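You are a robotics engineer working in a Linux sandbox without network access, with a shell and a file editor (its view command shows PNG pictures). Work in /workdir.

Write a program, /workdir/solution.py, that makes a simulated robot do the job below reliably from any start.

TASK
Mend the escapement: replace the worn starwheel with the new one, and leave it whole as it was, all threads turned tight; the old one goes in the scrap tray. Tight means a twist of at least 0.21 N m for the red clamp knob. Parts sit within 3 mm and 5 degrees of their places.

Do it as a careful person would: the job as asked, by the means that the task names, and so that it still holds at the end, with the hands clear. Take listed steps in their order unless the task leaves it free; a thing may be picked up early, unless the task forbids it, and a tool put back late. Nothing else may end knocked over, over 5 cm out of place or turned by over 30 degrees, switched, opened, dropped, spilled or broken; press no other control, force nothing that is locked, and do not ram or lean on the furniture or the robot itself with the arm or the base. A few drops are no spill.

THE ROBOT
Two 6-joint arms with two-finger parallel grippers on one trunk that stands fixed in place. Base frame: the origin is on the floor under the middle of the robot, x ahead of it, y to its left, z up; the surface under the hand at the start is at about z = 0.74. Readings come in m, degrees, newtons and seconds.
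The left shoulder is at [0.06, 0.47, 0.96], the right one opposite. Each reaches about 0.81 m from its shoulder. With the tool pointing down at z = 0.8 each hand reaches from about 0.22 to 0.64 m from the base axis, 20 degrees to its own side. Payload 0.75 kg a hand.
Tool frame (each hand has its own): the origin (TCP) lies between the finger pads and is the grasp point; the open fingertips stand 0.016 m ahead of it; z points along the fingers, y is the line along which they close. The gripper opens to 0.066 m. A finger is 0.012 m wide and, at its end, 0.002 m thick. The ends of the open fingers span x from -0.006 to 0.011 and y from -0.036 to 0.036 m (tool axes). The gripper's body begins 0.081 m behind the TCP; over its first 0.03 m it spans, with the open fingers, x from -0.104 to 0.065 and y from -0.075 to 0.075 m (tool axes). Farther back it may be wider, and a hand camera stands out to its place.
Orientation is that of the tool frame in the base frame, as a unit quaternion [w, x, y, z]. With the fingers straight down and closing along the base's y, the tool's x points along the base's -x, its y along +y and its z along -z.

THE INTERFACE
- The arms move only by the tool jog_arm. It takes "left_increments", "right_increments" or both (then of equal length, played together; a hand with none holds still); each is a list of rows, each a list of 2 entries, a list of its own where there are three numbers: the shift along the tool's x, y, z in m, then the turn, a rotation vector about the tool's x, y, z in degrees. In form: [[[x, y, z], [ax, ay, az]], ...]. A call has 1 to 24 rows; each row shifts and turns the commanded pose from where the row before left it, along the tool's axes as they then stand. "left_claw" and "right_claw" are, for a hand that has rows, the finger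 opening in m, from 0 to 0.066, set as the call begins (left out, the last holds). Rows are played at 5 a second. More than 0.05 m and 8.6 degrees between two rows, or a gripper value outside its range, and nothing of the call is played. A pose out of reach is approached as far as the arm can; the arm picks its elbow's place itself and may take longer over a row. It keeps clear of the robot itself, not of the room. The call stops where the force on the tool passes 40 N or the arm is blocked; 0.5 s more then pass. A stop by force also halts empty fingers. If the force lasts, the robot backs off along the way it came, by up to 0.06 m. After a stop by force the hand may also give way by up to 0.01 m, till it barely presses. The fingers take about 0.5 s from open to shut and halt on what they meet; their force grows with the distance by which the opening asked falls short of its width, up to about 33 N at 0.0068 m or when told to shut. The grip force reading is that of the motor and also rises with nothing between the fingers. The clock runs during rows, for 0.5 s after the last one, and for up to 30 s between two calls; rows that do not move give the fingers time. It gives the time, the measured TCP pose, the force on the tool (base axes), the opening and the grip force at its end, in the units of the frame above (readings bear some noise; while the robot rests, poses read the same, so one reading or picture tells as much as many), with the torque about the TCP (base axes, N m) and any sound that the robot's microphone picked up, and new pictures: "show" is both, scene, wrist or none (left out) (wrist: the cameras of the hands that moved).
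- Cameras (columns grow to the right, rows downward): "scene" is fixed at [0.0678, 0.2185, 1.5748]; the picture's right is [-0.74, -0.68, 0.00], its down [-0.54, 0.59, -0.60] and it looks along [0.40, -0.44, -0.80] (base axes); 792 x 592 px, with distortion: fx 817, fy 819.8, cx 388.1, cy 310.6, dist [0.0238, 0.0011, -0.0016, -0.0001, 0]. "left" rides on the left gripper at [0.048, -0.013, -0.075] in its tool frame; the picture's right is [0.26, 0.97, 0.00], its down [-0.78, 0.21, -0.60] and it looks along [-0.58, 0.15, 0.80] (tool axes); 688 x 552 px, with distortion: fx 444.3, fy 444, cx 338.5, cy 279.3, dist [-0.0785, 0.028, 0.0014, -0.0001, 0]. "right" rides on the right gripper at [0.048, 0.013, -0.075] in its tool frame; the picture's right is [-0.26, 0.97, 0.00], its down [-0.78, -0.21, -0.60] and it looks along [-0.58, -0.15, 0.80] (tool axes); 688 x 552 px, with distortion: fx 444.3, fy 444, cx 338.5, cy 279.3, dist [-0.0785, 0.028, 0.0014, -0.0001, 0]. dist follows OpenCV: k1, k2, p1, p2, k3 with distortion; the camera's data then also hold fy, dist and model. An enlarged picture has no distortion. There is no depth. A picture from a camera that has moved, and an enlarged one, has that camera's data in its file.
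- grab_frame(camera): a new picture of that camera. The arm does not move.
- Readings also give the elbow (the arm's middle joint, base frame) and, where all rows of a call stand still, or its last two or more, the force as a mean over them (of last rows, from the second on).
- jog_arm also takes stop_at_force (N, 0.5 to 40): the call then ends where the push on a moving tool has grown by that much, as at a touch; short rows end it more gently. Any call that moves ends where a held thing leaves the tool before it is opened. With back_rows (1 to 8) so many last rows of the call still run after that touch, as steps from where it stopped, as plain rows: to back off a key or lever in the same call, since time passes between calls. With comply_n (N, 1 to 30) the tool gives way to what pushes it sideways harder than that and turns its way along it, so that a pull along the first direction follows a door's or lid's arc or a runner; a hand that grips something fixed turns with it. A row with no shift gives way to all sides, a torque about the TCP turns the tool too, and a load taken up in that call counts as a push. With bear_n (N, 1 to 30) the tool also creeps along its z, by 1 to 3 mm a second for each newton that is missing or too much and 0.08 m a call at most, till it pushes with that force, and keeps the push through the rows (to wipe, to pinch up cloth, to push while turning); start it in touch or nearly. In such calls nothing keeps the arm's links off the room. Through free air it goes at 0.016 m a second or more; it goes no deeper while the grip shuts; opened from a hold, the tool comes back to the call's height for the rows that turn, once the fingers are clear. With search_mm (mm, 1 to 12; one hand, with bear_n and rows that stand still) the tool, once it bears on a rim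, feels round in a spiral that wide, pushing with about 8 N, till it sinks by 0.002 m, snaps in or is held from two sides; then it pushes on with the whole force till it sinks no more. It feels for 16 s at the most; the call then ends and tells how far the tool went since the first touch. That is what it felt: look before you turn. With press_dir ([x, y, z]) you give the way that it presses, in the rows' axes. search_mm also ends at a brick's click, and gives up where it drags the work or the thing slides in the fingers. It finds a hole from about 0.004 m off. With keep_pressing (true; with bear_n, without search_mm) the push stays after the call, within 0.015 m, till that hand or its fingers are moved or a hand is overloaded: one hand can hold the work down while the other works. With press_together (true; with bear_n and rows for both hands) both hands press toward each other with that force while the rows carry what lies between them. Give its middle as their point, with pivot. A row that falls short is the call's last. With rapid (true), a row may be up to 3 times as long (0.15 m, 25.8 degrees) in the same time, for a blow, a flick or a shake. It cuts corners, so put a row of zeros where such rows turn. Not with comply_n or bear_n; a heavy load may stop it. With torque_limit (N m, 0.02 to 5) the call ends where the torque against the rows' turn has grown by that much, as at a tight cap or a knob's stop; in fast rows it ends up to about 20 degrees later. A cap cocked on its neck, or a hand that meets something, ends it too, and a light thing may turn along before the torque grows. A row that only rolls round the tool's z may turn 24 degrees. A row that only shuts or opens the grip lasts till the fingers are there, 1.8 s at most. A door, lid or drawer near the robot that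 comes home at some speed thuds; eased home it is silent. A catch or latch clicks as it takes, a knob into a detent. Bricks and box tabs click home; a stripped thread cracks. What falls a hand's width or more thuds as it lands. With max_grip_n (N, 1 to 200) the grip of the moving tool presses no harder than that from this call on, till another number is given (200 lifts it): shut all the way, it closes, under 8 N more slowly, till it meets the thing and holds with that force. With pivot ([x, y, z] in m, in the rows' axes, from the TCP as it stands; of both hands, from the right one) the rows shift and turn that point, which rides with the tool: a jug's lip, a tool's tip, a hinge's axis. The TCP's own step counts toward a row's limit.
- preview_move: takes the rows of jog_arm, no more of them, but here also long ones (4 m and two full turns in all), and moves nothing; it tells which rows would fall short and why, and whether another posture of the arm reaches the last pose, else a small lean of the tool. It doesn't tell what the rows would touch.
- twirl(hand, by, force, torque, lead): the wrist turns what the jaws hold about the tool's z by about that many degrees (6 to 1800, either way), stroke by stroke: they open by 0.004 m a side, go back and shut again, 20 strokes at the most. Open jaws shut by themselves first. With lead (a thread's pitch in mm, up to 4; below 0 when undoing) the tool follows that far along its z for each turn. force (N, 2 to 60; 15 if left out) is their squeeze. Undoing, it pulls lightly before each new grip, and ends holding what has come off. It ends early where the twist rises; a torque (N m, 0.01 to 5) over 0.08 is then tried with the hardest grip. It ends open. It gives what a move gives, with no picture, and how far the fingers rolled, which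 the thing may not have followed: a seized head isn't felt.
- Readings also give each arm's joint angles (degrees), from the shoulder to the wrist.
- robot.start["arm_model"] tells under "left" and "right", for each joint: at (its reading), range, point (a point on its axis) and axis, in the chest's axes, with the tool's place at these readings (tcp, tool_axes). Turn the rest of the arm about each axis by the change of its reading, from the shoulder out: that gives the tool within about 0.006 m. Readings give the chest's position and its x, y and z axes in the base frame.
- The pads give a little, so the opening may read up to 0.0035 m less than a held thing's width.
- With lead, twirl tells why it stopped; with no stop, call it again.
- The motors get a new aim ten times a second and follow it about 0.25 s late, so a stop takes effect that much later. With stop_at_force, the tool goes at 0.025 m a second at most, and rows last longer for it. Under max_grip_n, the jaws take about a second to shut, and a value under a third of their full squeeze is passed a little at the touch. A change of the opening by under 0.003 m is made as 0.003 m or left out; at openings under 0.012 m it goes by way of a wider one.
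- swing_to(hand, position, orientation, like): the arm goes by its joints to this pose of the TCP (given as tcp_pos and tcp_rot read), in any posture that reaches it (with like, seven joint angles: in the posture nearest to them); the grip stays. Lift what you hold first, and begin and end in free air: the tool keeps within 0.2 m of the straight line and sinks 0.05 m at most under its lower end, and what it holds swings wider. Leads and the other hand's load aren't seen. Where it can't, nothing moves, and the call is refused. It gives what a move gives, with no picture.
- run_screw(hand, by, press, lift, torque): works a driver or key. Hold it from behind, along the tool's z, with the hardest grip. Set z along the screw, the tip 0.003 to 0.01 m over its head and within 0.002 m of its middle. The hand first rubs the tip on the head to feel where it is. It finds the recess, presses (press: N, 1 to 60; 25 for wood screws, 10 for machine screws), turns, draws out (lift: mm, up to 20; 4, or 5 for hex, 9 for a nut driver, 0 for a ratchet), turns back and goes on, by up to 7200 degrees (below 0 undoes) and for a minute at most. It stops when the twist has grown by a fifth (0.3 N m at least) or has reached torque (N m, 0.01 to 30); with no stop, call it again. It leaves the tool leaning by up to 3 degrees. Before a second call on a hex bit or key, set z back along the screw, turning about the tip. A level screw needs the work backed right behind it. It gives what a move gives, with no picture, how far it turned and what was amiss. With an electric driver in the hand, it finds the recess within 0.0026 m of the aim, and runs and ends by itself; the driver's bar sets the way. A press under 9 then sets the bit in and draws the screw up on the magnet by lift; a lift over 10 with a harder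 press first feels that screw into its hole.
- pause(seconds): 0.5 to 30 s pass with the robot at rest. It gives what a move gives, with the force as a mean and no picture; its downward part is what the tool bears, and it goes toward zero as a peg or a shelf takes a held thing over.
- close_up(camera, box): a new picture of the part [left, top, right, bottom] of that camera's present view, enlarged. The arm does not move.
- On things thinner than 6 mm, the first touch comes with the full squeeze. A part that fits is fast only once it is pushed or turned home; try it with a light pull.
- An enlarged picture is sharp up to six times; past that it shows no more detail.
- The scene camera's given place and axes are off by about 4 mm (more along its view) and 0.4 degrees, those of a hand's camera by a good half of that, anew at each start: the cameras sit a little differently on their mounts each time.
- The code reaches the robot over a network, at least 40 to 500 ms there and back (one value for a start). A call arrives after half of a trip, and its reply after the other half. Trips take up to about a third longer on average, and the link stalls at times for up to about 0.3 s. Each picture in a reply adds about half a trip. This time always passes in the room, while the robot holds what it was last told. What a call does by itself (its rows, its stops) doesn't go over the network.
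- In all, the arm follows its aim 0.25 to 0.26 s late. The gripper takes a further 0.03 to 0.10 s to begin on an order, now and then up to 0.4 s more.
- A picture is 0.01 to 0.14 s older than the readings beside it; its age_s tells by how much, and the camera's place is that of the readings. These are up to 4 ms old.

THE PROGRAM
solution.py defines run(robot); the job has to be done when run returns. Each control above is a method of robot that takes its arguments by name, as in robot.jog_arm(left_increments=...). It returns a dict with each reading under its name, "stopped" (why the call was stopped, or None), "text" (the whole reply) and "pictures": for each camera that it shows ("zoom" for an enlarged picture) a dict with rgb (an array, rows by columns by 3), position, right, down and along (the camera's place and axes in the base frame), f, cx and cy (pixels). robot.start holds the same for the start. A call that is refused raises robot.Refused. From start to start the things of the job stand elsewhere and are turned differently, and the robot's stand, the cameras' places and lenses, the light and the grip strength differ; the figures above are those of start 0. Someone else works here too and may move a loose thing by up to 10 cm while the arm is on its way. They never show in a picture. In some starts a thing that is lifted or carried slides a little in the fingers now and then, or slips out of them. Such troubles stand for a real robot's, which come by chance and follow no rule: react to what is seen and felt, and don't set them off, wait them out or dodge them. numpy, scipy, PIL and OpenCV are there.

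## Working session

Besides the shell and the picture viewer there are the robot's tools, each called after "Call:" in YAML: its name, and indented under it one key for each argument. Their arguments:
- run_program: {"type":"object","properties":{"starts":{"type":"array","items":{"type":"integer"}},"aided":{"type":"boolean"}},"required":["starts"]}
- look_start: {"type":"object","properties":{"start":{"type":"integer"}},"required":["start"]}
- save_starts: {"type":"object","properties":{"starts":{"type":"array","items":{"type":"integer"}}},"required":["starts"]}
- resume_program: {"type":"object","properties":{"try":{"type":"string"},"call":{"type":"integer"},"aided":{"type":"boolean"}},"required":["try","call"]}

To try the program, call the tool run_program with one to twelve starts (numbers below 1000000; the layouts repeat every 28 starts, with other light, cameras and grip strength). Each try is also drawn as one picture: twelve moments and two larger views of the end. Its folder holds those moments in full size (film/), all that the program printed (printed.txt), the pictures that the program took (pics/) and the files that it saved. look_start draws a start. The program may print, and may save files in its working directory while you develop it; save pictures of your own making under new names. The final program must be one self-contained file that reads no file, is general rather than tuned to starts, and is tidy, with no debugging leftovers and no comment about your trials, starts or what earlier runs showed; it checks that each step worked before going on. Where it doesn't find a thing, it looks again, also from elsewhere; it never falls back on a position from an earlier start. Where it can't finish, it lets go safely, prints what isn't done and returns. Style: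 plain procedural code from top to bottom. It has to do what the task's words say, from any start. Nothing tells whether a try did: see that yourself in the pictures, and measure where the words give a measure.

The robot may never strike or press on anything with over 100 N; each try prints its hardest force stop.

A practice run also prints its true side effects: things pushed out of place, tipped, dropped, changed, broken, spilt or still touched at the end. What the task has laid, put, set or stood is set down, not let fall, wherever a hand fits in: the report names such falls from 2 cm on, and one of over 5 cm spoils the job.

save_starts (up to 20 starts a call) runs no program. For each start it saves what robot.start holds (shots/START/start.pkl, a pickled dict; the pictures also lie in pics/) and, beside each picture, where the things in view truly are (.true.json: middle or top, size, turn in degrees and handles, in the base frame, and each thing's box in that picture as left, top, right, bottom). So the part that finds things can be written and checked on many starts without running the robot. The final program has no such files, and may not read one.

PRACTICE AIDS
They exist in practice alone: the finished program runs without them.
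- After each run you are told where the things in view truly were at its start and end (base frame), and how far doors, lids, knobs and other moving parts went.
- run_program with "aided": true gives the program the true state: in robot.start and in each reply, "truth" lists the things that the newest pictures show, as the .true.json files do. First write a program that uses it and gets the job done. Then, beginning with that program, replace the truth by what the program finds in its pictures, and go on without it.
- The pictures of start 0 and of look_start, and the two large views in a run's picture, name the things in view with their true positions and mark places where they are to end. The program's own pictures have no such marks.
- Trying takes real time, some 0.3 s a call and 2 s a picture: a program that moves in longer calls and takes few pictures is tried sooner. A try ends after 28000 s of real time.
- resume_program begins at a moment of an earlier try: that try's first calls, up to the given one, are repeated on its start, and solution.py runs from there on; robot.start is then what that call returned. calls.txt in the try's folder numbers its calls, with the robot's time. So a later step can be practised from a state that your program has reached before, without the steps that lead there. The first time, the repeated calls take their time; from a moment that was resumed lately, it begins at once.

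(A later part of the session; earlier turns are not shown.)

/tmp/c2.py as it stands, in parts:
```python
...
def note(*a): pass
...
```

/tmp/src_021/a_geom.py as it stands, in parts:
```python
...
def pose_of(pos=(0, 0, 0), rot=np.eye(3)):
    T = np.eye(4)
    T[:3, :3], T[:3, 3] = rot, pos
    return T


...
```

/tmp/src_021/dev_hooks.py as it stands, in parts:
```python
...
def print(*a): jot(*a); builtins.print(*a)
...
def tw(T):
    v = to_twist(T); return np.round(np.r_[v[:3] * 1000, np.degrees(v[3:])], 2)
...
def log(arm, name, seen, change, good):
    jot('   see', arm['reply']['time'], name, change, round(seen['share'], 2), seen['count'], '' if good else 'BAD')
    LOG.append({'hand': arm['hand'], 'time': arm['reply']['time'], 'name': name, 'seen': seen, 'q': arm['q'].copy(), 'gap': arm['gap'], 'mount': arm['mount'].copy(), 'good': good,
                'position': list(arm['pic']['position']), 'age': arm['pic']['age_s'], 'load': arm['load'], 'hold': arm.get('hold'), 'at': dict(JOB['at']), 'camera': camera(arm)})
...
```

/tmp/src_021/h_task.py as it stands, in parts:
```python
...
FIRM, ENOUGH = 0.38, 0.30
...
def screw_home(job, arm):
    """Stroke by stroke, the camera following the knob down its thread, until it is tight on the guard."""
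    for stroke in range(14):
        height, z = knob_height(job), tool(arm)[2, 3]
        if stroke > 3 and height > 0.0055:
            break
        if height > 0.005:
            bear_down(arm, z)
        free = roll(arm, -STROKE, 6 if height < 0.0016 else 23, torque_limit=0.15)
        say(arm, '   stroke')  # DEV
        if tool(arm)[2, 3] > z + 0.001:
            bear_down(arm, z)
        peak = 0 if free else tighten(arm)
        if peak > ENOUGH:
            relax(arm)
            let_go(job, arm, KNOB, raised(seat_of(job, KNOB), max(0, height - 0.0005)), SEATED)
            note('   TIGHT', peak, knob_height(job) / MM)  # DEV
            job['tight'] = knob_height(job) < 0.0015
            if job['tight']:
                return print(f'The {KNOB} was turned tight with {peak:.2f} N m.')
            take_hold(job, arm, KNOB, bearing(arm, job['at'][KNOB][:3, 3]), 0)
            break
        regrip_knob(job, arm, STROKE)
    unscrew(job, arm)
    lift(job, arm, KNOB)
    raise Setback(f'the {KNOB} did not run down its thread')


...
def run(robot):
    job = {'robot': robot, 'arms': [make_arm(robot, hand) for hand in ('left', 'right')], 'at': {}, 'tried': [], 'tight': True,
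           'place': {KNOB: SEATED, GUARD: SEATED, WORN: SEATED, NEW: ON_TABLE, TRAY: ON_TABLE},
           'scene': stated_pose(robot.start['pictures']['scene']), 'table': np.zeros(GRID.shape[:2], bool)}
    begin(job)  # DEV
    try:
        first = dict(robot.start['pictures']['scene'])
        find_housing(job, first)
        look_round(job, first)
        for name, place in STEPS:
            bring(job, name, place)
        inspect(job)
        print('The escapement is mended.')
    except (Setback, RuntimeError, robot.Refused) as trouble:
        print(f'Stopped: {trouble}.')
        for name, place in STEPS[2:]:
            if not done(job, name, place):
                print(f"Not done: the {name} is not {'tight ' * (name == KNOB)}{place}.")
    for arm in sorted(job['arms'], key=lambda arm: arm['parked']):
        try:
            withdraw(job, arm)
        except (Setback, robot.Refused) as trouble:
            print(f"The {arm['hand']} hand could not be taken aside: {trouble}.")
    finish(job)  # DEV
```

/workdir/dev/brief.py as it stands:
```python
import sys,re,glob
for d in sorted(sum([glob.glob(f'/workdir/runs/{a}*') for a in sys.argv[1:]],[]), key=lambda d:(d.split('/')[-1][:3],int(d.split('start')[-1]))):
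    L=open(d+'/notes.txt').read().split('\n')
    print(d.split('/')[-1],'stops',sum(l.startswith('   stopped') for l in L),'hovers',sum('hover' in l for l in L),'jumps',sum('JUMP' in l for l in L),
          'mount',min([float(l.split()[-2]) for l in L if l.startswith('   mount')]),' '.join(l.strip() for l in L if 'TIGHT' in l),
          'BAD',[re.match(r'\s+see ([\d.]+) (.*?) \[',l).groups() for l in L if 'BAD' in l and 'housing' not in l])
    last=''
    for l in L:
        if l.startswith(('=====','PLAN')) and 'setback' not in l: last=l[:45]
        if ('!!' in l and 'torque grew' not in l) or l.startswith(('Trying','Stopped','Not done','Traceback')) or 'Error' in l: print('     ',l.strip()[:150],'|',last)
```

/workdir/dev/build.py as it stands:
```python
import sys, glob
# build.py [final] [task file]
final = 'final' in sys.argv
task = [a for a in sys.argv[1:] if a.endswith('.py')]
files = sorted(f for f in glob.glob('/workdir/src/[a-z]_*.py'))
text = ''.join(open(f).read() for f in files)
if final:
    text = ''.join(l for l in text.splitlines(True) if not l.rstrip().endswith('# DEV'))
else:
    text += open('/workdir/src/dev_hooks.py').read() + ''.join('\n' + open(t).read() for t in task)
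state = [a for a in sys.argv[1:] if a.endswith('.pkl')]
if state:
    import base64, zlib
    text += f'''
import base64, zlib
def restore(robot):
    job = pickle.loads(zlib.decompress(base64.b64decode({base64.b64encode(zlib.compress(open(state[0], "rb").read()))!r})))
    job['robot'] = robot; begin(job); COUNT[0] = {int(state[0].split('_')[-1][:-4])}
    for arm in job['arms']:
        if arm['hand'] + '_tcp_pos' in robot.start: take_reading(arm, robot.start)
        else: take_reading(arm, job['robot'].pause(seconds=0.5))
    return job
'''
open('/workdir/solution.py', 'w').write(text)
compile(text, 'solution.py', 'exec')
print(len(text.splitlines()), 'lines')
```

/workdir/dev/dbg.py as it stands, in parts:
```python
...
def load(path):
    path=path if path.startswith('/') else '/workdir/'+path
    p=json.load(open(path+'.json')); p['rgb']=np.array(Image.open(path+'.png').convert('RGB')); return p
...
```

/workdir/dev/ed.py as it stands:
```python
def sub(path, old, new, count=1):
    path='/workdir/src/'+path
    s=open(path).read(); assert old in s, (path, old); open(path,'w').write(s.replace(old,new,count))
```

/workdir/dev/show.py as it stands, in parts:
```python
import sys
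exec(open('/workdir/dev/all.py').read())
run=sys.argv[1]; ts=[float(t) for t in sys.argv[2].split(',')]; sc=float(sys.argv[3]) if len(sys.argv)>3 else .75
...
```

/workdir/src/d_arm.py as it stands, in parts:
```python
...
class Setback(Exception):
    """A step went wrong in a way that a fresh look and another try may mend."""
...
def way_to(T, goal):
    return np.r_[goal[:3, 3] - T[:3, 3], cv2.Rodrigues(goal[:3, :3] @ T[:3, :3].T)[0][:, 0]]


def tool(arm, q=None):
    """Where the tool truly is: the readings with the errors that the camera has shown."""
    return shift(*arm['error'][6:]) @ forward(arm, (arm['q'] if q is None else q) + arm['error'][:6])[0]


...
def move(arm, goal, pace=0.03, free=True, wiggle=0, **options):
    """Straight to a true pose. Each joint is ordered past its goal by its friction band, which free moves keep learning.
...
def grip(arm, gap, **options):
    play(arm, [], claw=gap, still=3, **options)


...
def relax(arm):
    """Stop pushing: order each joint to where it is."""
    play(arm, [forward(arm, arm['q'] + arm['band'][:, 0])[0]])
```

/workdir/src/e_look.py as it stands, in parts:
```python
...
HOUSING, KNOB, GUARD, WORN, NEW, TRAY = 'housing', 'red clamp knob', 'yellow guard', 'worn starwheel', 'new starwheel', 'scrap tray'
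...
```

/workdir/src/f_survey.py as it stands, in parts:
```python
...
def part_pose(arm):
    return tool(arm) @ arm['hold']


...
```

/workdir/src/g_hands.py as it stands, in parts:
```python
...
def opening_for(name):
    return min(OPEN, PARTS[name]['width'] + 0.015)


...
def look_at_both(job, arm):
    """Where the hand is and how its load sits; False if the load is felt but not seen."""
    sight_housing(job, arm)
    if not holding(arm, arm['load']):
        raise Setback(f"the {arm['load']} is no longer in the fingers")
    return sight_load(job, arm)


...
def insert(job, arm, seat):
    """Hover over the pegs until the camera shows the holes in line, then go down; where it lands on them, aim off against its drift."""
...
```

```bash
cd /workdir; python - <<'E'
import sys; sys.path.insert(0,'/workdir/dev')
from ed import sub
sub('h_task.py','''        if peak > ENOUGH:
            relax(arm)
''','''        if peak > ENOUGH:
''')
import glob,re
n=0
for d in sorted(glob.glob('runs/0*')):
    try: L=open(d+'/notes.txt').read().split('\n')
    except: continue
    n+=1; last=''
    for l in L:
        if l.startswith('PLAN'): last=l[:50]
        if l.startswith('Trying') and ('slipped' in l or 'no longer' in l): print(d[5:],last,'|',l[14:], '| mended' if 'The escapement is mended.' in L else '| FAILED')
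print(n)
E
```

```text
014_start19 PLAN yellow guard on the table right 90.269 0 [ 32 | something slipped out of the right hand. | FAILED
014_start19 PLAN yellow guard on the table right 92.465 0 [ 32 | something slipped out of the right hand. | FAILED
014_start20 PLAN yellow guard on the table right 90.183 0 [ 32 | something slipped out of the right hand. | mended
014_start20 PLAN yellow guard on the housing right 90.007 0 [4 | something slipped out of the right hand. | mended
014_start6 PLAN yellow guard on the table left -90.018 0 [400 | something slipped out of the left hand. | FAILED
023_start43 PLAN worn starwheel on the table left -45.0 10 [ 2 | something slipped out of the left hand. | mended
023_start46 PLAN yellow guard on the table right 89.83 0 [ 320 | something slipped out of the right hand. | mended
024_start55 PLAN yellow guard on the housing right 90.587 0 [4 | something slipped out of the right hand. | mended
024_start58 PLAN yellow guard on the table right 89.479 0 [ 32 | something slipped out of the right hand. | mended
63
```

```bash
cd /workdir; python dev/build.py
```

```text
1438 lines
```

Call:
run_program:
  starts: [63,64,65,66,67,68,69,70,71,72,73,74]
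  aided: true

```text
start 63: the program ran to its end; ended at 678 s after 320 calls; force stops 0; side effects: none; picture: runs/025_start63/film.png
truly, at the start (base frame, m): new starwheel middle [0.277, 0.152, 0.755], turned -173.0 degrees; yellow guard middle [0.39, 0.02, 0.779], turned -90.0 degrees; red clamp knob middle [0.39, -0.024, 0.797], turned -90.0 degrees; worn starwheel middle [0.39, 0.02, 0.781], turned -90.0 degrees; scrap top [0.417, -0.195, 0.744], turned 155.0 degrees; scrap tray middle [0.417, -0.195, 0.754], turned 155.0 degrees; leaflet middle [0.629, -0.016, 0.873], turned -95.0 degrees; blue gripper unit middle [0.479, -0.465, 0.765], turned 98.0 degrees
truly, at the end (base frame, m): new starwheel middle [0.39, 0.02, 0.781], turned -180.0 degrees; yellow guard middle [0.39, 0.02, 0.779], turned -90.0 degrees; red clamp knob middle [0.39, -0.024, 0.797], turned -65.0 degrees; worn starwheel middle [0.416, -0.194, 0.759], turned -115.0 degrees; scrap top [0.417, -0.195, 0.744], turned 155.0 degrees; scrap tray middle [0.417, -0.195, 0.754], turned 155.0 degrees; blue gripper unit middle [0.479, -0.465, 0.765], turned 98.0 degrees; blue gripper unit middle [0.481, -0.565, 0.765], turned -82.0 degrees; black star knob middle [0.57, -0.465, 0.75], turned -90.0 degrees
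The red clamp knob was turned tight with 0.41 N m.
The escapement is mended.

start 64: the program ran to its end; ended at 607 s after 360 calls; force stops 0; side effects: none; picture: runs/025_start64/film.png
truly, at the start (base frame, m): new starwheel middle [0.457, 0.286, 0.755], turned 156.0 degrees; yellow guard middle [0.49, 0.12, 0.779], turned -90.0 degrees; red clamp knob middle [0.49, 0.076, 0.797], turned -90.0 degrees; worn starwheel middle [0.49, 0.12, 0.781], turned -90.0 degrees; scrap top [0.556, -0.119, 0.744], turned -83.0 degrees; scrap tray middle [0.556, -0.119, 0.754], turned -83.0 degrees; blue gripper unit middle [0.579, -0.365, 0.765], turned 98.0 degrees
truly, at the end (base frame, m): new starwheel middle [0.49, 0.12, 0.781], turned 180.0 degrees; yellow guard middle [0.491, 0.12, 0.779], turned -90.0 degrees; red clamp knob middle [0.49, 0.076, 0.797], turned -108.0 degrees; worn starwheel middle [0.556, -0.118, 0.759], turned -99.0 degrees; scrap top [0.556, -0.119, 0.744], turned -83.0 degrees; blue gripper unit middle [0.581, -0.466, 0.765], turned -82.0 degrees; scrap tray middle [0.556, -0.119, 0.754], turned -83.0 degrees
The red clamp knob was turned tight with 0.40 N m.
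The escapement is mended.

start 65: the program ran to its end; ended at 695 s after 376 calls; force stops 0; side effects: none; picture: runs/025_start65/film.png
truly, at the start (base frame, m): new starwheel middle [0.405, 0.264, 0.755], turned -126.0 degrees; yellow guard middle [0.39, 0.12, 0.779], turned -90.0 degrees; red clamp knob middle [0.39, 0.076, 0.797], turned -90.0 degrees; worn starwheel middle [0.39, 0.12, 0.781], turned -90.0 degrees; scrap top [0.511, -0.072, 0.744], turned -91.0 degrees; scrap tray middle [0.511, -0.072, 0.754], turned -91.0 degrees; leaflet middle [0.692, -0.011, 0.873], turned -86.0 degrees; blue gripper unit middle [0.479, -0.365, 0.765], turned 98.0 degrees
truly, at the end (base frame, m): new starwheel middle [0.39, 0.12, 0.781], turned -179.0 degrees; yellow guard middle [0.39, 0.12, 0.779], turned -90.0 degrees; red clamp knob middle [0.39, 0.076, 0.797], turned -74.0 degrees; worn starwheel middle [0.51, -0.072, 0.759], turned -121.0 degrees; scrap top [0.511, -0.072, 0.744], turned -91.0 degrees; blue gripper unit middle [0.479, -0.365, 0.765], turned 98.0 degrees; blue gripper unit middle [0.481, -0.465, 0.765], turned -82.0 degrees; black star knob middle [0.57, -0.365, 0.75], turned -90.0 degrees; red clamp bar middle [0.57, -0.46, 0.746], turned -95.0 degrees
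Trying again: the red clamp knob is not where it was.
The red clamp knob was turned tight with 0.39 N m.
The escapement is mended.

start 66: the program ran to its end; ended at 622 s after 345 calls; force stops 0; side effects: none; picture: runs/025_start66/film.png
truly, at the start (base frame, m): new starwheel middle [0.397, 0.203, 0.755], turned 132.0 degrees; yellow guard middle [0.39, 0.02, 0.779], turned -90.0 degrees; red clamp knob middle [0.39, -0.024, 0.797], turned -90.0 degrees; worn starwheel middle [0.39, 0.02, 0.781], turned -90.0 degrees; scrap top [0.435, -0.208, 0.744], turned -63.0 degrees; scrap tray middle [0.435, -0.208, 0.754], turned -63.0 degrees; leaflet middle [0.691, 0.037, 0.873], turned -97.0 degrees; blue gripper unit middle [0.479, -0.465, 0.765], turned 98.0 degrees
truly, at the end (base frame, m): new starwheel middle [0.39, 0.02, 0.781], turned 90.0 degrees; yellow guard middle [0.39, 0.02, 0.779], turned -90.0 degrees; red clamp knob middle [0.39, -0.024, 0.797], turned -51.0 degrees; worn starwheel middle [0.436, -0.207, 0.759], turned -108.0 degrees; scrap top [0.435, -0.208, 0.744], turned -63.0 degrees; scrap tray middle [0.435, -0.208, 0.754], turned -63.0 degrees; blue gripper unit middle [0.479, -0.465, 0.765], turned 98.0 degrees; blue gripper unit middle [0.481, -0.565, 0.765], turned -82.0 degrees; black star knob middle [0.57, -0.465, 0.75], turned -90.0 degrees
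Trying again: the new starwheel is not where it was.
The red clamp knob was turned tight with 0.39 N m.
The escapement is mended.

start 67: the program ran to its end; ended at 568 s after 333 calls; force stops 0; side effects: none; picture: runs/025_start67/film.png
truly, at the start (base frame, m): new starwheel middle [0.454, 0.121, 0.755], turned -143.0 degrees; yellow guard middle [0.44, -0.03, 0.779], turned -90.0 degrees; red clamp knob middle [0.44, -0.074, 0.797], turned -90.0 degrees; worn starwheel middle [0.44, -0.03, 0.781], turned -90.0 degrees; scrap top [0.433, -0.22, 0.744], turned -120.0 degrees; scrap tray middle [0.433, -0.22, 0.754], turned -120.0 degrees; leaflet middle [0.748, -0.14, 0.873], turned -81.0 degrees
truly, at the end (base frame, m): new starwheel middle [0.44, -0.03, 0.781], turned -180.0 degrees; yellow guard middle [0.441, -0.03, 0.779], turned -90.0 degrees; red clamp knob middle [0.44, -0.074, 0.797], turned 159.0 degrees; worn starwheel middle [0.433, -0.219, 0.759], turned -106.0 degrees; scrap top [0.433, -0.22, 0.744], turned -120.0 degrees; scrap tray middle [0.433, -0.22, 0.754], turned -120.0 degrees; blue gripper unit middle [0.529, -0.515, 0.765], turned 98.0 degrees
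The red clamp knob was turned tight with 0.39 N m.
The escapement is mended.

start 68: the program ran to its end; ended at 649 s after 349 calls; force stops 0; side effects: none; picture: runs/025_start68/film.png
truly, at the start (base frame, m): new starwheel middle [0.298, -0.095, 0.755], turned -138.0 degrees; yellow guard middle [0.39, 0.02, 0.779], turned -90.0 degrees; red clamp knob middle [0.39, -0.024, 0.797], turned -90.0 degrees; worn starwheel middle [0.39, 0.02, 0.781], turned -90.0 degrees; scrap top [0.494, -0.165, 0.744], turned -91.0 degrees; scrap tray middle [0.494, -0.165, 0.754], turned -91.0 degrees; leaflet middle [0.711, -0.022, 0.873], turned -84.0 degrees
truly, at the end (base frame, m): new starwheel middle [0.39, 0.02, 0.781], turned -90.0 degrees; yellow guard middle [0.39, 0.02, 0.779], turned -90.0 degrees; red clamp knob middle [0.39, -0.024, 0.797], turned -65.0 degrees; worn starwheel middle [0.495, -0.162, 0.759], turned -121.0 degrees; scrap top [0.494, -0.165, 0.744], turned -91.0 degrees; blue gripper unit middle [0.479, -0.465, 0.765], turned 98.0 degrees; blue gripper unit middle [0.481, -0.566, 0.765], turned -82.0 degrees; scrap tray middle [0.494, -0.165, 0.754], turned -91.0 degrees; black star knob middle [0.57, -0.465, 0.75], turned -90.0 degrees
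Trying again: the new starwheel is not where it was.
The red clamp knob was turned tight with 0.41 N m.
The escapement is mended.

start 69: the program ran to its end; ended at 672 s after 391 calls; force stops 0; side effects: none; picture: runs/025_start69/film.png
truly, at the start (base frame, m): new starwheel middle [0.382, 0.275, 0.755], turned -41.0 degrees; yellow guard middle [0.49, 0.12, 0.779], turned -90.0 degrees; red clamp knob middle [0.49, 0.076, 0.797], turned -90.0 degrees; worn starwheel middle [0.49, 0.12, 0.781], turned -90.0 degrees; scrap top [0.554, -0.096, 0.744], turned -84.0 degrees; scrap tray middle [0.554, -0.096, 0.754], turned -84.0 degrees; leaflet middle [0.783, 0.093, 0.873], turned -94.0 degrees; blue gripper unit middle [0.579, -0.365, 0.765], turned 98.0 degrees
truly, at the end (base frame, m): new starwheel middle [0.49, 0.12, 0.781], turned -90.0 degrees; yellow guard middle [0.491, 0.12, 0.779], turned -90.0 degrees; red clamp knob middle [0.49, 0.076, 0.797], turned -57.0 degrees; worn starwheel middle [0.554, -0.095, 0.759], turned -129.0 degrees; scrap top [0.554, -0.096, 0.744], turned -84.0 degrees; blue gripper unit middle [0.579, -0.365, 0.765], turned 98.0 degrees; blue gripper unit middle [0.581, -0.465, 0.765], turned -82.0 degrees
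The red clamp knob was turned tight with 0.38 N m.
The escapement is mended.

start 70: the program ran to its end; ended at 619 s after 334 calls; force stops 0; side effects: none; picture: runs/025_start70/film.png
truly, at the start (base frame, m): new starwheel middle [0.306, 0.097, 0.755], turned -126.0 degrees; yellow guard middle [0.39, 0.02, 0.779], turned -90.0 degrees; red clamp knob middle [0.39, -0.024, 0.797], turned -90.0 degrees; worn starwheel middle [0.39, 0.02, 0.781], turned -90.0 degrees; scrap top [0.524, -0.153, 0.744], turned -72.0 degrees; scrap tray middle [0.524, -0.153, 0.754], turned -72.0 degrees
truly, at the end (base frame, m): new starwheel middle [0.39, 0.02, 0.781], turned -90.0 degrees; yellow guard middle [0.39, 0.019, 0.779], turned -90.0 degrees; red clamp knob middle [0.39, -0.024, 0.797], turned 156.0 degrees; worn starwheel middle [0.525, -0.152, 0.759], turned -117.0 degrees; scrap top [0.524, -0.153, 0.744], turned -72.0 degrees; blue gripper unit middle [0.479, -0.465, 0.765], turned 98.0 degrees; scrap tray middle [0.524, -0.153, 0.754], turned -72.0 degrees; black star knob middle [0.57, -0.465, 0.75], turned -90.0 degrees
The red clamp knob was turned tight with 0.39 N m.
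The escapement is mended.

start 71: the program ran to its end; ended at 601 s after 357 calls; force stops 0; side effects: none; picture: runs/025_start71/film.png
truly, at the start (base frame, m): new starwheel middle [0.403, 0.314, 0.755], turned 50.0 degrees; yellow guard middle [0.39, 0.12, 0.779], turned -90.0 degrees; red clamp knob middle [0.39, 0.076, 0.797], turned -90.0 degrees; worn starwheel middle [0.39, 0.12, 0.781], turned -90.0 degrees; scrap top [0.402, -0.078, 0.744], turned 10.0 degrees; scrap tray middle [0.402, -0.078, 0.754], turned 10.0 degrees; leaflet middle [0.672, 0.053, 0.873], turned -81.0 degrees
truly, at the end (base frame, m): new starwheel middle [0.39, 0.12, 0.781], turned 0.0 degrees; yellow guard middle [0.39, 0.119, 0.779], turned -90.0 degrees; red clamp knob middle [0.39, 0.076, 0.797], turned -47.0 degrees; worn starwheel middle [0.402, -0.074, 0.759], turned -65.0 degrees; scrap top [0.402, -0.078, 0.744], turned 10.0 degrees; blue gripper unit middle [0.479, -0.365, 0.765], turned 98.0 degrees; blue gripper unit middle [0.481, -0.466, 0.765], turned -82.0 degrees; scrap tray middle [0.402, -0.078, 0.754], turned 10.0 degrees; black star knob middle [0.57, -0.365, 0.75], turned -90.0 degrees; red clamp bar middle [0.57, -0.46, 0.746], turned -95.0 degrees
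Trying again: the worn starwheel is not where it was.
The red clamp knob was turned tight with 0.38 N m.
The escapement is mended.

start 72: the program ran to its end; ended at 765 s after 389 calls; force stops 0; side effects: none; picture: runs/025_start72/film.png
truly, at the start (base frame, m): new starwheel middle [0.51, 0.25, 0.755], turned 35.0 degrees; yellow guard middle [0.44, 0.07, 0.779], turned -90.0 degrees; red clamp knob middle [0.44, 0.026, 0.797], turned -90.0 degrees; worn starwheel middle [0.44, 0.07, 0.781], turned -90.0 degrees; scrap top [0.498, -0.157, 0.744], turned -78.0 degrees; scrap tray middle [0.498, -0.157, 0.754], turned -78.0 degrees
truly, at the end (base frame, m): new starwheel middle [0.44, 0.07, 0.781], turned 0.0 degrees; yellow guard middle [0.44, 0.069, 0.779], turned -90.0 degrees; red clamp knob middle [0.44, 0.026, 0.797], turned -63.0 degrees; worn starwheel middle [0.497, -0.156, 0.759], turned -138.0 degrees; scrap top [0.498, -0.157, 0.744], turned -78.0 degrees; blue gripper unit middle [0.529, -0.415, 0.765], turned 98.0 degrees; scrap tray middle [0.498, -0.157, 0.754], turned -78.0 degrees; blue gripper unit middle [0.531, -0.516, 0.765], turned -82.0 degrees; black star knob middle [0.62, -0.415, 0.75], turned -90.0 degrees
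Trying again: something slipped out of the left hand.
The red clamp knob was turned tight with 0.43 N m.
The escapement is mended.

start 73: the program ran to its end; ended at 605 s after 357 calls; force stops 0; side effects: none; picture: runs/025_start73/film.png
truly, at the start (base frame, m): new starwheel middle [0.292, -0.052, 0.755], turned 155.0 degrees; yellow guard middle [0.34, 0.07, 0.779], turned -90.0 degrees; red clamp knob middle [0.34, 0.026, 0.797], turned -90.0 degrees; worn starwheel middle [0.34, 0.07, 0.781], turned -90.0 degrees; scrap top [0.453, -0.097, 0.744], turned -62.0 degrees; scrap tray middle [0.453, -0.097, 0.754], turned -62.0 degrees; blue gripper unit middle [0.429, -0.415, 0.765], turned 98.0 degrees; leaflet middle [0.666, -0.022, 0.873], turned -90.0 degrees; black star knob middle [0.52, -0.415, 0.75], turned -90.0 degrees
truly, at the end (base frame, m): new starwheel middle [0.34, 0.07, 0.781], turned -180.0 degrees; yellow guard middle [0.341, 0.07, 0.779], turned -90.0 degrees; red clamp knob middle [0.34, 0.026, 0.797], turned -63.0 degrees; worn starwheel middle [0.453, -0.096, 0.759], turned -108.0 degrees; scrap top [0.453, -0.097, 0.744], turned -62.0 degrees; blue gripper unit middle [0.429, -0.415, 0.765], turned 98.0 degrees; blue gripper unit middle [0.431, -0.516, 0.765], turned -82.0 degrees; black star knob middle [0.52, -0.415, 0.75], turned -90.0 degrees; scrap tray middle [0.453, -0.097, 0.754], turned -62.0 degrees; red clamp bar middle [0.52, -0.51, 0.746], turned -95.0 degrees
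Trying again: something slipped out of the left hand.
The red clamp knob was turned tight with 0.38 N m.
The escapement is mended.

start 74: the program ran to its end; ended at 576 s after 329 calls; force stops 0; side effects: none; picture: runs/025_start74/film.png
truly, at the start (base frame, m): new starwheel middle [0.277, -0.016, 0.755], turned -132.0 degrees; yellow guard middle [0.44, -0.08, 0.779], turned -90.0 degrees; red clamp knob middle [0.44, -0.124, 0.797], turned -90.0 degrees; worn starwheel middle [0.44, -0.08, 0.781], turned -90.0 degrees; scrap top [0.52, -0.266, 0.744], turned -111.0 degrees; scrap tray middle [0.52, -0.266, 0.754], turned -111.0 degrees
truly, at the end (base frame, m): new starwheel middle [0.44, -0.08, 0.781], turned -180.0 degrees; yellow guard middle [0.441, -0.08, 0.779], turned -90.0 degrees; red clamp knob middle [0.44, -0.124, 0.797], turned -43.0 degrees; worn starwheel middle [0.523, -0.266, 0.759], turned -111.0 degrees; scrap top [0.52, -0.266, 0.744], turned -111.0 degrees; scrap tray middle [0.52, -0.266, 0.754], turned -111.0 degrees
The red clamp knob was turned tight with 0.40 N m.
The escapement is mended.
```

```bash
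cd /workdir; python dev/brief.py 025
```

```text
025_start63 stops 3 hovers 5 jumps 2 mount 0.775 TIGHT 0.41 -0.005 BAD []
025_start64 stops 3 hovers 4 jumps 4 mount 0.742 TIGHT 0.4 -0.064 BAD []
025_start65 stops 4 hovers 7 jumps 1 mount 0.794 TIGHT 0.39 0.073 BAD [('477.4', 'red clamp knob')]
      Trying again: the red clamp knob is not where it was. | PLAN red clamp knob on the housing left -60.0
025_start66 stops 3 hovers 6 jumps 1 mount 0.777 TIGHT 0.39 -0.208 BAD [('266.9', 'new starwheel')]
      Trying again: the new starwheel is not where it was. | PLAN new starwheel on the housing left -15.0 
025_start67 stops 3 hovers 6 jumps 1 mount 0.819 TIGHT 0.39 0.256 BAD []
025_start68 stops 3 hovers 6 jumps 2 mount 0.858 TIGHT 0.41 0.169 BAD [('283.4', 'new starwheel')]
      Trying again: the new starwheel is not where it was. | PLAN new starwheel on the housing right 90.0 
025_start69 stops 6 hovers 8 jumps 1 mount 0.863 TIGHT 0.38 0.138 BAD []
025_start70 stops 3 hovers 8 jumps 0 mount 0.829 TIGHT 0.39 0.342 BAD []
025_start71 stops 3 hovers 6 jumps 2 mount 0.776 TIGHT 0.38 -0.08 BAD [('259.7', 'worn starwheel')]
      Trying again: the worn starwheel is not where it was. | PLAN worn starwheel in the tray right 60.0 0 
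025_start72 stops 3 hovers 6 jumps 2 mount 0.875 TIGHT 0.43 0.03 BAD []
      !! 437.5 left stopped in row 2 (left hand): the held thing left the tool; the commanded pose is now the measured one [] | ===== yellow guard held call 220 housing:435,
      Trying again: something slipped out of the left hand. | ===== yellow guard held call 220 housing:435,
025_start73 stops 3 hovers 4 jumps 2 mount 0.93 TIGHT 0.38 0.15 BAD []
      !! 180.3 left stopped in row 6 (left hand): the held thing left the tool; the commanded pose is now the measured one [] | ===== yellow guard held call 99 housing:337,6
      Trying again: something slipped out of the left hand. | ===== yellow guard held call 99 housing:337,6
025_start74 stops 3 hovers 6 jumps 1 mount 0.844 TIGHT 0.4 0.448 BAD []
```

```bash
cd /workdir; for r in 024_start55 024_start58 025_start72 025_start73; do echo == $r; grep -A40 "slipped out" runs/$r/notes.txt | grep -E "spot yellow|=====|PLAN" | head -6 | cut -c1-190; done; python - <<'E'
import pickle,numpy as np
for r in ['023_start43','023_start46','024_start55','024_start58','025_start72','025_start73']:
    C=pickle.load(open(f'runs/{r}/log.pkl','rb'))['calls']
    i=[i for i,c in enumerate(C) if c['stopped'] and 'left the tool' in c['stopped']][0]
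    j=i
    while C[j-1]['load']: j-=1
    print(r,'held for',round(C[i]['time']-C[j]['time'],1),'s', 'gaps',[c['gap'] for c in C[j:i+1]])
E
```

```text
== 024_start55
===== setback call 208 housing:443,-18,740,-0 scrap:502,-195,740,119 red:331,-19,740,89 worn:504,-193,744,-16 new:443,-18,766,90
   spot yellow guard [347.18 -87.63 743.59   0.19   2.5  175.65] 1.0 64
===== recovered call 218 housing:443,-18,740,-0 scrap:502,-195,740,119 red:331,-19,740,89 worn:504,-193,744,-16 new:443,-18,766,90 yellow:347,-88,744,-4
PLAN yellow guard on the housing right 85.662 0 [443.17 -17.74 774.     0.     0.    -0.08]
===== yellow guard held call 235 housing:443,-18,740,-0 scrap:502,-195,740,119 red:316,-4,740,111 worn:504,-193,744,-16 new:443,-18,766,90
== 024_start58
===== setback call 97 housing:446,-83,740,-1 worn:446,-83,766,-1 new:475,83,740,70 scrap:498,-331,740,51 red:332,-78,740,73
   spot yellow guard [440.32 -63.22 739.68   7.24   2.04  78.27] 0.0 4
   spot yellow guard [445.41 -83.61 773.94   0.16   0.08  -0.53] 0.994 210
===== recovered call 105 housing:446,-83,740,-1 worn:446,-83,766,-1 new:475,83,740,70 scrap:498,-331,740,51 red:332,-78,740,73 yellow:445,-84,774,-1
PLAN yellow guard on the table right 89.469 0 [ 320.   -190.    740.      0.      0.     -0.52]
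===== yellow guard held call 120 housing:446,-83,740,-1 worn:446,-83,766,-1 new:475,83,740,70 scrap:498,-331,740,51 red:332,-78,740,73
== 025_start72
===== setback call 221 housing:435,67,740,-0 scrap:492,-161,740,102 red:321,69,740,-15 worn:494,-159,744,-48 new:436,67,766,0
   spot yellow guard [312.61 -42.88 738.43  -1.96  -4.53   0.05] 0.801 209
   spot yellow guard [ 458.77 -275.88  740.1     3.08   -9.92   98.28] 0.272 58
===== recovered call 231 housing:435,67,740,-0 scrap:492,-161,740,102 red:321,69,740,-15 worn:494,-159,744,-48 new:436,67,766,0 yellow:313,-43,738,0
PLAN yellow guard on the housing left -89.875 0 [435.26  67.28 774.     0.     0.    -0.21]
===== yellow guard held call 246 housing:435,67,740,-0 scrap:492,-161,740,102 red:321,69,740,-15 worn:494,-159,744,-48 new:436,67,766,0
== 025_start73
===== setback call 101 housing:337,63,740,-0 worn:337,63,766,-0 new:289,-60,740,65 scrap:449,-104,740,117 red:290,200,740,17
   spot yellow guard [370.16 175.16 743.57  -4.99   1.82  43.16] 0.975 179
===== recovered call 111 housing:337,63,740,-0 worn:337,63,766,-0 new:289,-60,740,65 scrap:449,-104,740,117 red:290,200,740,17 yellow:370,175,744,43
PLAN yellow guard on the table left -46.931 0 [370.   240.   740.     0.     0.    -0.03]
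===== yellow guard held call 129 housing:337,63,740,-0 worn:337,63,766,-0 new:289,-60,740,65 scrap:449,-104,740,117 red:290,200,740,17
023_start43 held for 9.6 s gaps [0.0207, 0.0207, 0.0207, 0.0207, 0.0207, 0.0102, 0.0]
023_start46 held for 6.3 s gaps [0.0496, 0.0496, 0.0496, 0.0496, 0.0]
024_start55 held for 5.5 s gaps [0.0496, 0.0496, 0.0496, 0.0496, 0.0]
024_start58 held for 0.0 s gaps [0.0208]
025_start72 held for 3.9 s gaps [0.0496, 0.0496, 0.0496, 0.0]
025_start73 held for 6.1 s gaps [0.0496, 0.0496, 0.0496, 0.0496, 0.0]
```

```bash
cd /workdir; cat > dev/t_drop.py <<'E'
DROPS = {GUARD: 4}
_travel = travel
RNG = [None]
def travel(arm, goal):
    name, here = arm['load'], tool(arm)
    if RNG[0] is None: RNG[0] = np.random.default_rng(int(abs(JOB['at'][HOUSING][0, 3]) * 1e7))
    if name and DROPS.get(name, 0) > 0 and np.linalg.norm((goal - here)[:2, 3]) > 0.03:
        DROPS[name] -= 1
        s = RNG[0].uniform(0.0, 0.85)
        way = way_to(here, goal)
        def at(s): return pose_of(here[:3, 3] + way[:3] * s, cv2.Rodrigues(way[3:] * s)[0] @ here[:3, :3])
        move(arm, at(s))
        note('DROP', name, s, tw(part_pose(arm)))
        try: move(arm, at(min(1, s + 0.3)), claw=opening_for(name))
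        except Setback: pass
        grip(arm, 0)
        arm['slipped'] = True
        raise Setback(f'test drop of the {name}')
    _travel(arm, goal)
E
python dev/build.py dev/t_drop.py
```

```text
1458 lines
```

Call:
run_program:
  starts: [75,76,77,78,79,80,81,82,83,84]
  aided: true

```text
start 75: the program ran to its end; ended at 632 s after 371 calls; force stops 18, the hardest at 51 N; side effects: none; picture: runs/026_start75/film.png
truly, at the start (base frame, m): new starwheel middle [0.375, 0.105, 0.755], turned 65.0 degrees; yellow guard middle [0.44, -0.03, 0.779], turned -90.0 degrees; red clamp knob middle [0.44, -0.074, 0.797], turned -90.0 degrees; worn starwheel middle [0.44, -0.03, 0.781], turned -90.0 degrees; scrap top [0.468, -0.224, 0.744], turned -66.0 degrees; scrap tray middle [0.468, -0.224, 0.754], turned -66.0 degrees; blue gripper unit middle [0.529, -0.515, 0.765], turned 98.0 degrees
truly, at the end (base frame, m): new starwheel middle [0.375, 0.105, 0.755], turned 65.0 degrees; yellow guard middle [0.369, -0.055, 0.75], turned -90.0 degrees; red clamp knob middle [0.326, -0.023, 0.752], turned -4.0 degrees; worn starwheel middle [0.44, -0.03, 0.781], turned -90.0 degrees; scrap top [0.468, -0.224, 0.744], turned -66.0 degrees; scrap tray middle [0.468, -0.224, 0.754], turned -66.0 degrees; blue gripper unit middle [0.529, -0.515, 0.765], turned 98.0 degrees
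Trying again: test drop of the yellow guard.
Trying again: the fingers did not get round the yellow guard.
Trying again: the fingers did not get round the yellow guard.
Trying again: the fingers did not get round the yellow guard.
Trying again: the fingers did not get round the yellow guard.
Trying again: the fingers did not get round the yellow guard.
Trying again: the fingers did not get round the yellow guard.
Trying again: the fingers did not get round the yellow guard.
Trying again: the fingers did not get round the yellow guard.
Trying again: the fingers did not get round the yellow guard.
Trying again: the fingers did not get round the yellow guard.
Trying again: the fingers did not get round the yellow guard.
Stopped: the yellow guard could not be put on the table.
Not done: the worn starwheel is not in the tray.
Not done: the new starwheel is not on the housing.
Not done: the yellow guard is not on the housing.
Not done: the red clamp knob is not tight on the housing.

start 76: the program ran to its end; ended at 906 s after 435 calls; force stops 0; side effects: none; picture: runs/026_start76/film.png
truly, at the start (base frame, m): new starwheel middle [0.478, 0.131, 0.755], turned -14.0 degrees; yellow guard middle [0.44, -0.03, 0.779], turned -90.0 degrees; red clamp knob middle [0.44, -0.074, 0.797], turned -90.0 degrees; worn starwheel middle [0.44, -0.03, 0.781], turned -90.0 degrees; scrap top [0.429, -0.25, 0.744], turned -94.0 degrees; scrap tray middle [0.429, -0.25, 0.754], turned -94.0 degrees; leaflet middle [0.758, -0.047, 0.873], turned -106.0 degrees; blue gripper unit middle [0.529, -0.515, 0.765], turned 98.0 degrees
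truly, at the end (base frame, m): new starwheel middle [0.44, -0.03, 0.781], turned 0.0 degrees; yellow guard middle [0.44, -0.03, 0.779], turned -90.0 degrees; red clamp knob middle [0.251, 0.022, 0.752], turned -77.0 degrees; worn starwheel middle [0.431, -0.248, 0.759], turned -109.0 degrees; scrap top [0.43, -0.249, 0.744], turned -94.0 degrees; scrap tray middle [0.43, -0.249, 0.754], turned -94.0 degrees; blue gripper unit middle [0.529, -0.515, 0.765], turned 98.0 degrees
Trying again: test drop of the yellow guard.
Trying again: test drop of the yellow guard.
Trying again: the fingers did not get round the yellow guard.
Trying again: test drop of the yellow guard.
Trying again: test drop of the yellow guard.
Trying again: the red clamp knob is not where it was.
Stopped: the red clamp knob was not found.
Not done: the red clamp knob is not tight on the housing.

start 77: the program ran to its end; ended at 820 s after 497 calls; force stops 0; side effects: none; picture: runs/026_start77/film.png
truly, at the start (base frame, m): new starwheel middle [0.268, 0.122, 0.755], turned -83.0 degrees; yellow guard middle [0.44, 0.02, 0.779], turned -90.0 degrees; red clamp knob middle [0.44, -0.024, 0.797], turned -90.0 degrees; worn starwheel middle [0.44, 0.02, 0.781], turned -90.0 degrees; scrap top [0.416, -0.206, 0.744], turned -50.0 degrees; scrap tray middle [0.416, -0.206, 0.754], turned -50.0 degrees
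truly, at the end (base frame, m): new starwheel middle [0.44, 0.02, 0.781], turned -90.0 degrees; yellow guard middle [0.364, 0.02, 0.75], turned -98.0 degrees; red clamp knob middle [0.296, 0.02, 0.752], turned 39.0 degrees; worn starwheel middle [0.416, -0.205, 0.759], turned -95.0 degrees; scrap top [0.416, -0.206, 0.744], turned -50.0 degrees; scrap tray middle [0.416, -0.206, 0.754], turned -50.0 degrees; blue gripper unit middle [0.529, -0.465, 0.765], turned 98.0 degrees
Trying again: test drop of the yellow guard.
Trying again: the new starwheel is not seen on the housing.
Trying again: test drop of the yellow guard.
Trying again: test drop of the yellow guard.
Trying again: test drop of the yellow guard.
Trying again: the fingers did not get round the yellow guard.
Trying again: the fingers did not get round the yellow guard.
Trying again: the fingers did not get round the yellow guard.
Trying again: the fingers did not get round the yellow guard.
Trying again: the fingers did not get round the yellow guard.
Trying again: the fingers did not get round the yellow guard.
Trying again: the fingers did not get round the yellow guard.
Trying again: the fingers did not get round the yellow guard.
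Trying again: the fingers did not get round the yellow guard.
Stopped: the yellow guard could not be put on the housing.
Not done: the yellow guard is not on the housing.
Not done: the red clamp knob is not tight on the housing.

start 78: the program ran to its end; ended at 957 s after 509 calls; force stops 0; side effects: none; picture: runs/026_start78/film.png
truly, at the start (base frame, m): new starwheel middle [0.301, 0.142, 0.755], turned -74.0 degrees; yellow guard middle [0.44, -0.03, 0.779], turned -90.0 degrees; red clamp knob middle [0.44, -0.074, 0.797], turned -90.0 degrees; worn starwheel middle [0.44, -0.03, 0.781], turned -90.0 degrees; scrap top [0.517, -0.247, 0.744], turned -99.0 degrees; scrap tray middle [0.517, -0.247, 0.754], turned -99.0 degrees; blue gripper unit middle [0.529, -0.515, 0.765], turned 98.0 degrees
truly, at the end (base frame, m): new starwheel middle [0.44, -0.03, 0.781], turned -87.0 degrees; yellow guard middle [0.364, -0.034, 0.75], turned -98.0 degrees; red clamp knob middle [0.303, -0.029, 0.754], turned -67.0 degrees; worn starwheel middle [0.518, -0.247, 0.759], turned -113.0 degrees; scrap top [0.518, -0.247, 0.744], turned -99.0 degrees; scrap tray middle [0.518, -0.247, 0.754], turned -99.0 degrees; blue gripper unit middle [0.529, -0.515, 0.765], turned 98.0 degrees
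Trying again: something slipped out of the right hand.
Trying again: test drop of the yellow guard.
Trying again: something slipped out of the right hand.
Trying again: test drop of the yellow guard.
Trying again: the fingers did not get round the yellow guard.
Trying again: the fingers did not get round the yellow guard.
Trying again: the fingers did not get round the yellow guard.
Trying again: the fingers did not get round the yellow guard.
Trying again: the fingers did not get round the yellow guard.
Trying again: the fingers did not get round the yellow guard.
Trying again: the fingers did not get round the yellow guard.
Trying again: the fingers did not get round the yellow guard.
Trying again: the fingers did not get round the yellow guard.
Trying again: the fingers did not get round the yellow guard.
Stopped: the yellow guard could not be put on the housing.
Not done: the yellow guard is not on the housing.
Not done: the red clamp knob is not tight on the housing.

start 79: the program ran to its end; ended at 774 s after 440 calls; force stops 0; side effects: none; picture: runs/026_start79/film.png
truly, at the start (base frame, m): new starwheel middle [0.285, 0.152, 0.755], turned 157.0 degrees; yellow guard middle [0.44, 0.12, 0.779], turned -90.0 degrees; red clamp knob middle [0.44, 0.076, 0.797], turned -90.0 degrees; worn starwheel middle [0.44, 0.12, 0.781], turned -90.0 degrees; scrap top [0.457, -0.082, 0.744], turned -122.0 degrees; scrap tray middle [0.457, -0.082, 0.754], turned -122.0 degrees; blue gripper unit middle [0.529, -0.365, 0.765], turned 98.0 degrees
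truly, at the end (base frame, m): new starwheel middle [0.44, 0.12, 0.781], turned -180.0 degrees; yellow guard middle [0.44, 0.12, 0.779], turned -90.0 degrees; red clamp knob middle [0.44, 0.076, 0.797], turned -44.0 degrees; worn starwheel middle [0.456, -0.079, 0.759], turned -122.0 degrees; scrap top [0.457, -0.082, 0.744], turned -122.0 degrees; blue gripper unit middle [0.529, -0.365, 0.765], turned 98.0 degrees; blue gripper unit middle [0.531, -0.465, 0.765], turned -82.0 degrees; scrap tray middle [0.457, -0.082, 0.754], turned -122.0 degrees
Trying again: test drop of the yellow guard.
Trying again: test drop of the yellow guard.
Trying again: test drop of the yellow guard.
Trying again: test drop of the yellow guard.
The red clamp knob was turned tight with 0.38 N m.
The escapement is mended.

start 80: the program ran to its end; ended at 781 s after 436 calls; force stops 0; side effects: none; picture: runs/026_start80/film.png
truly, at the start (base frame, m): new starwheel middle [0.432, 0.117, 0.755], turned 150.0 degrees; yellow guard middle [0.34, -0.03, 0.779], turned -90.0 degrees; red clamp knob middle [0.34, -0.074, 0.797], turned -90.0 degrees; worn starwheel middle [0.34, -0.03, 0.781], turned -90.0 degrees; scrap top [0.342, -0.261, 0.744], turned -65.0 degrees; scrap tray middle [0.342, -0.261, 0.754], turned -65.0 degrees; blue gripper unit middle [0.429, -0.515, 0.765], turned 98.0 degrees; leaflet middle [0.658, -0.162, 0.873], turned -100.0 degrees; black star knob middle [0.52, -0.515, 0.75], turned -90.0 degrees; blue gripper unit middle [0.431, -0.616, 0.765], turned -82.0 degrees; red clamp bar middle [0.52, -0.61, 0.746], turned -95.0 degrees
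truly, at the end (base frame, m): new starwheel middle [0.34, -0.03, 0.781], turned 90.0 degrees; yellow guard middle [0.34, -0.03, 0.779], turned -90.0 degrees; red clamp knob middle [0.34, -0.074, 0.797], turned -46.0 degrees; worn starwheel middle [0.342, -0.26, 0.759], turned -110.0 degrees; scrap top [0.342, -0.26, 0.744], turned -65.0 degrees; scrap tray middle [0.342, -0.26, 0.754], turned -65.0 degrees; blue gripper unit middle [0.429, -0.515, 0.765], turned 98.0 degrees; blue gripper unit middle [0.431, -0.616, 0.765], turned -82.0 degrees; black star knob middle [0.52, -0.515, 0.75], turned -90.0 degrees
Trying again: test drop of the yellow guard.
Trying again: test drop of the yellow guard.
Trying again: test drop of the yellow guard.
Trying again: test drop of the yellow guard.
The red clamp knob was turned tight with 0.40 N m.
The escapement is mended.

start 81: the program ran to its end; ended at 712 s after 431 calls; force stops 0; side effects: none; picture: runs/026_start81/film.png
truly, at the start (base frame, m): new starwheel middle [0.246, 0.109, 0.755], turned -126.0 degrees; yellow guard middle [0.34, 0.02, 0.779], turned -90.0 degrees; red clamp knob middle [0.34, -0.024, 0.797], turned -90.0 degrees; worn starwheel middle [0.34, 0.02, 0.781], turned -90.0 degrees; scrap top [0.434, -0.184, 0.744], turned -80.0 degrees; scrap tray middle [0.434, -0.184, 0.754], turned -80.0 degrees; leaflet middle [0.646, -0.096, 0.873], turned -101.0 degrees; blue gripper unit middle [0.429, -0.465, 0.765], turned 98.0 degrees; blue gripper unit middle [0.431, -0.566, 0.765], turned -82.0 degrees
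truly, at the end (base frame, m): new starwheel middle [0.34, 0.02, 0.781], turned -180.0 degrees; yellow guard middle [0.34, 0.02, 0.779], turned -90.0 degrees; red clamp knob middle [0.34, -0.024, 0.797], turned -45.0 degrees; worn starwheel middle [0.439, -0.182, 0.759], turned -110.0 degrees; scrap top [0.434, -0.184, 0.744], turned -80.0 degrees; blue gripper unit middle [0.429, -0.465, 0.765], turned 98.0 degrees; scrap tray middle [0.434, -0.184, 0.754], turned -80.0 degrees; black star knob middle [0.52, -0.465, 0.75], turned -90.0 degrees; red clamp bar middle [0.52, -0.56, 0.746], turned -95.0 degrees
Trying again: test drop of the yellow guard.
Trying again: test drop of the yellow guard.
Trying again: the yellow guard is not where it was.
Trying again: test drop of the yellow guard.
Trying again: test drop of the yellow guard.
The red clamp knob was turned tight with 0.39 N m.
The escapement is mended.

start 82: the program ran to its end; ended at 399 s after 208 calls; force stops 0; side effects: none; picture: runs/026_start82/film.png
truly, at the start (base frame, m): new starwheel middle [0.357, 0.146, 0.755], turned 87.0 degrees; yellow guard middle [0.34, -0.03, 0.779], turned -90.0 degrees; red clamp knob middle [0.34, -0.074, 0.797], turned -90.0 degrees; worn starwheel middle [0.34, -0.03, 0.781], turned -90.0 degrees; scrap top [0.37, -0.219, 0.744], turned -77.0 degrees; scrap tray middle [0.37, -0.219, 0.754], turned -77.0 degrees; leaflet middle [0.627, -0.178, 0.873], turned -82.0 degrees; blue gripper unit middle [0.429, -0.515, 0.765], turned 98.0 degrees; black star knob middle [0.52, -0.515, 0.75], turned -90.0 degrees
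truly, at the end (base frame, m): new starwheel middle [0.357, 0.146, 0.755], turned 87.0 degrees; yellow guard middle [0.454, -0.048, 0.765], turned -127.0 degrees; red clamp knob middle [0.277, -0.152, 0.752], turned -47.0 degrees; worn starwheel middle [0.34, -0.03, 0.781], turned -90.0 degrees; scrap top [0.37, -0.219, 0.744], turned -77.0 degrees; scrap tray middle [0.37, -0.219, 0.754], turned -77.0 degrees; blue gripper unit middle [0.429, -0.515, 0.765], turned 98.0 degrees; black star knob middle [0.52, -0.515, 0.75], turned -90.0 degrees; leaflet middle [0.627, -0.178, 0.873], turned -82.0 degrees
Trying again: test drop of the yellow guard.
Trying again: test drop of the yellow guard.
Trying again: test drop of the yellow guard.
Stopped: the yellow guard was not found.
Not done: the worn starwheel is not in the tray.
Not done: the new starwheel is not on the housing.
Not done: the yellow guard is not on the housing.
Not done: the red clamp knob is not tight on the housing.

start 83: the program ran to its end; ended at 325 s after 195 calls; force stops 0; side effects: none; picture: runs/026_start83/film.png
truly, at the start (base frame, m): new starwheel middle [0.551, 0.061, 0.755], turned 156.0 degrees; yellow guard middle [0.44, -0.03, 0.779], turned -90.0 degrees; red clamp knob middle [0.44, -0.074, 0.797], turned -90.0 degrees; worn starwheel middle [0.44, -0.03, 0.781], turned -90.0 degrees; scrap top [0.5, -0.207, 0.744], turned -61.0 degrees; scrap tray middle [0.5, -0.207, 0.754], turned -61.0 degrees; blue gripper unit middle [0.529, -0.515, 0.765], turned 98.0 degrees; black star knob middle [0.62, -0.515, 0.75], turned -90.0 degrees
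truly, at the end (base frame, m): new starwheel middle [0.562, 0.012, 0.755], turned 153.0 degrees; yellow guard middle [0.342, -0.111, 0.746], turned -91.0 degrees; worn starwheel middle [0.503, -0.206, 0.759], turned -106.0 degrees; scrap top [0.5, -0.207, 0.744], turned -61.0 degrees; scrap tray middle [0.5, -0.207, 0.754], turned -61.0 degrees; blue gripper unit middle [0.529, -0.515, 0.765], turned 98.0 degrees
Trying again: test drop of the yellow guard.
Trying again: test drop of the yellow guard.
Trying again: the new starwheel is not where it was.
Stopped: no way within reach was found for the new starwheel.
Not done: the new starwheel is not on the housing.
Not done: the yellow guard is not on the housing.
Not done: the red clamp knob is not tight on the housing.

start 84: the program ran to its end; ended at 836 s after 499 calls; force stops 2, the hardest at 41 N; side effects: none; picture: runs/026_start84/film.png
truly, at the start (base frame, m): new starwheel middle [0.46, 0.106, 0.755], turned -98.0 degrees; yellow guard middle [0.44, -0.03, 0.779], turned -90.0 degrees; red clamp knob middle [0.44, -0.074, 0.797], turned -90.0 degrees; worn starwheel middle [0.44, -0.03, 0.781], turned -90.0 degrees; scrap top [0.462, -0.225, 0.744], turned -118.0 degrees; scrap tray middle [0.462, -0.225, 0.754], turned -118.0 degrees
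truly, at the end (base frame, m): new starwheel middle [0.44, -0.03, 0.781], turned -90.0 degrees; yellow guard middle [0.353, -0.11, 0.746], turned -90.0 degrees; red clamp knob middle [0.326, -0.029, 0.752], turned 0.0 degrees; worn starwheel middle [0.464, -0.225, 0.759], turned -104.0 degrees; scrap top [0.462, -0.225, 0.744], turned -118.0 degrees; scrap tray middle [0.462, -0.225, 0.754], turned -118.0 degrees; blue gripper unit middle [0.529, -0.515, 0.765], turned 98.0 degrees
Trying again: test drop of the yellow guard.
Trying again: the fingers did not get round the yellow guard.
Trying again: the fingers did not get round the yellow guard.
Trying again: the fingers did not get round the yellow guard.
Trying again: the fingers did not get round the yellow guard.
Trying again: the fingers did not get round the yellow guard.
Trying again: the fingers did not get round the yellow guard.
Trying again: the fingers did not get round the yellow guard.
Trying again: the fingers did not get round the yellow guard.
Trying again: the fingers did not get round the yellow guard.
Trying again: the fingers did not get round the yellow guard.
Trying again: the fingers did not get round the yellow guard.
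Trying again: the fingers did not get round the yellow guard.
Stopped: the yellow guard could not be put on the housing.
Not done: the yellow guard is not on the housing.
Not done: the red clamp knob is not tight on the housing.
```

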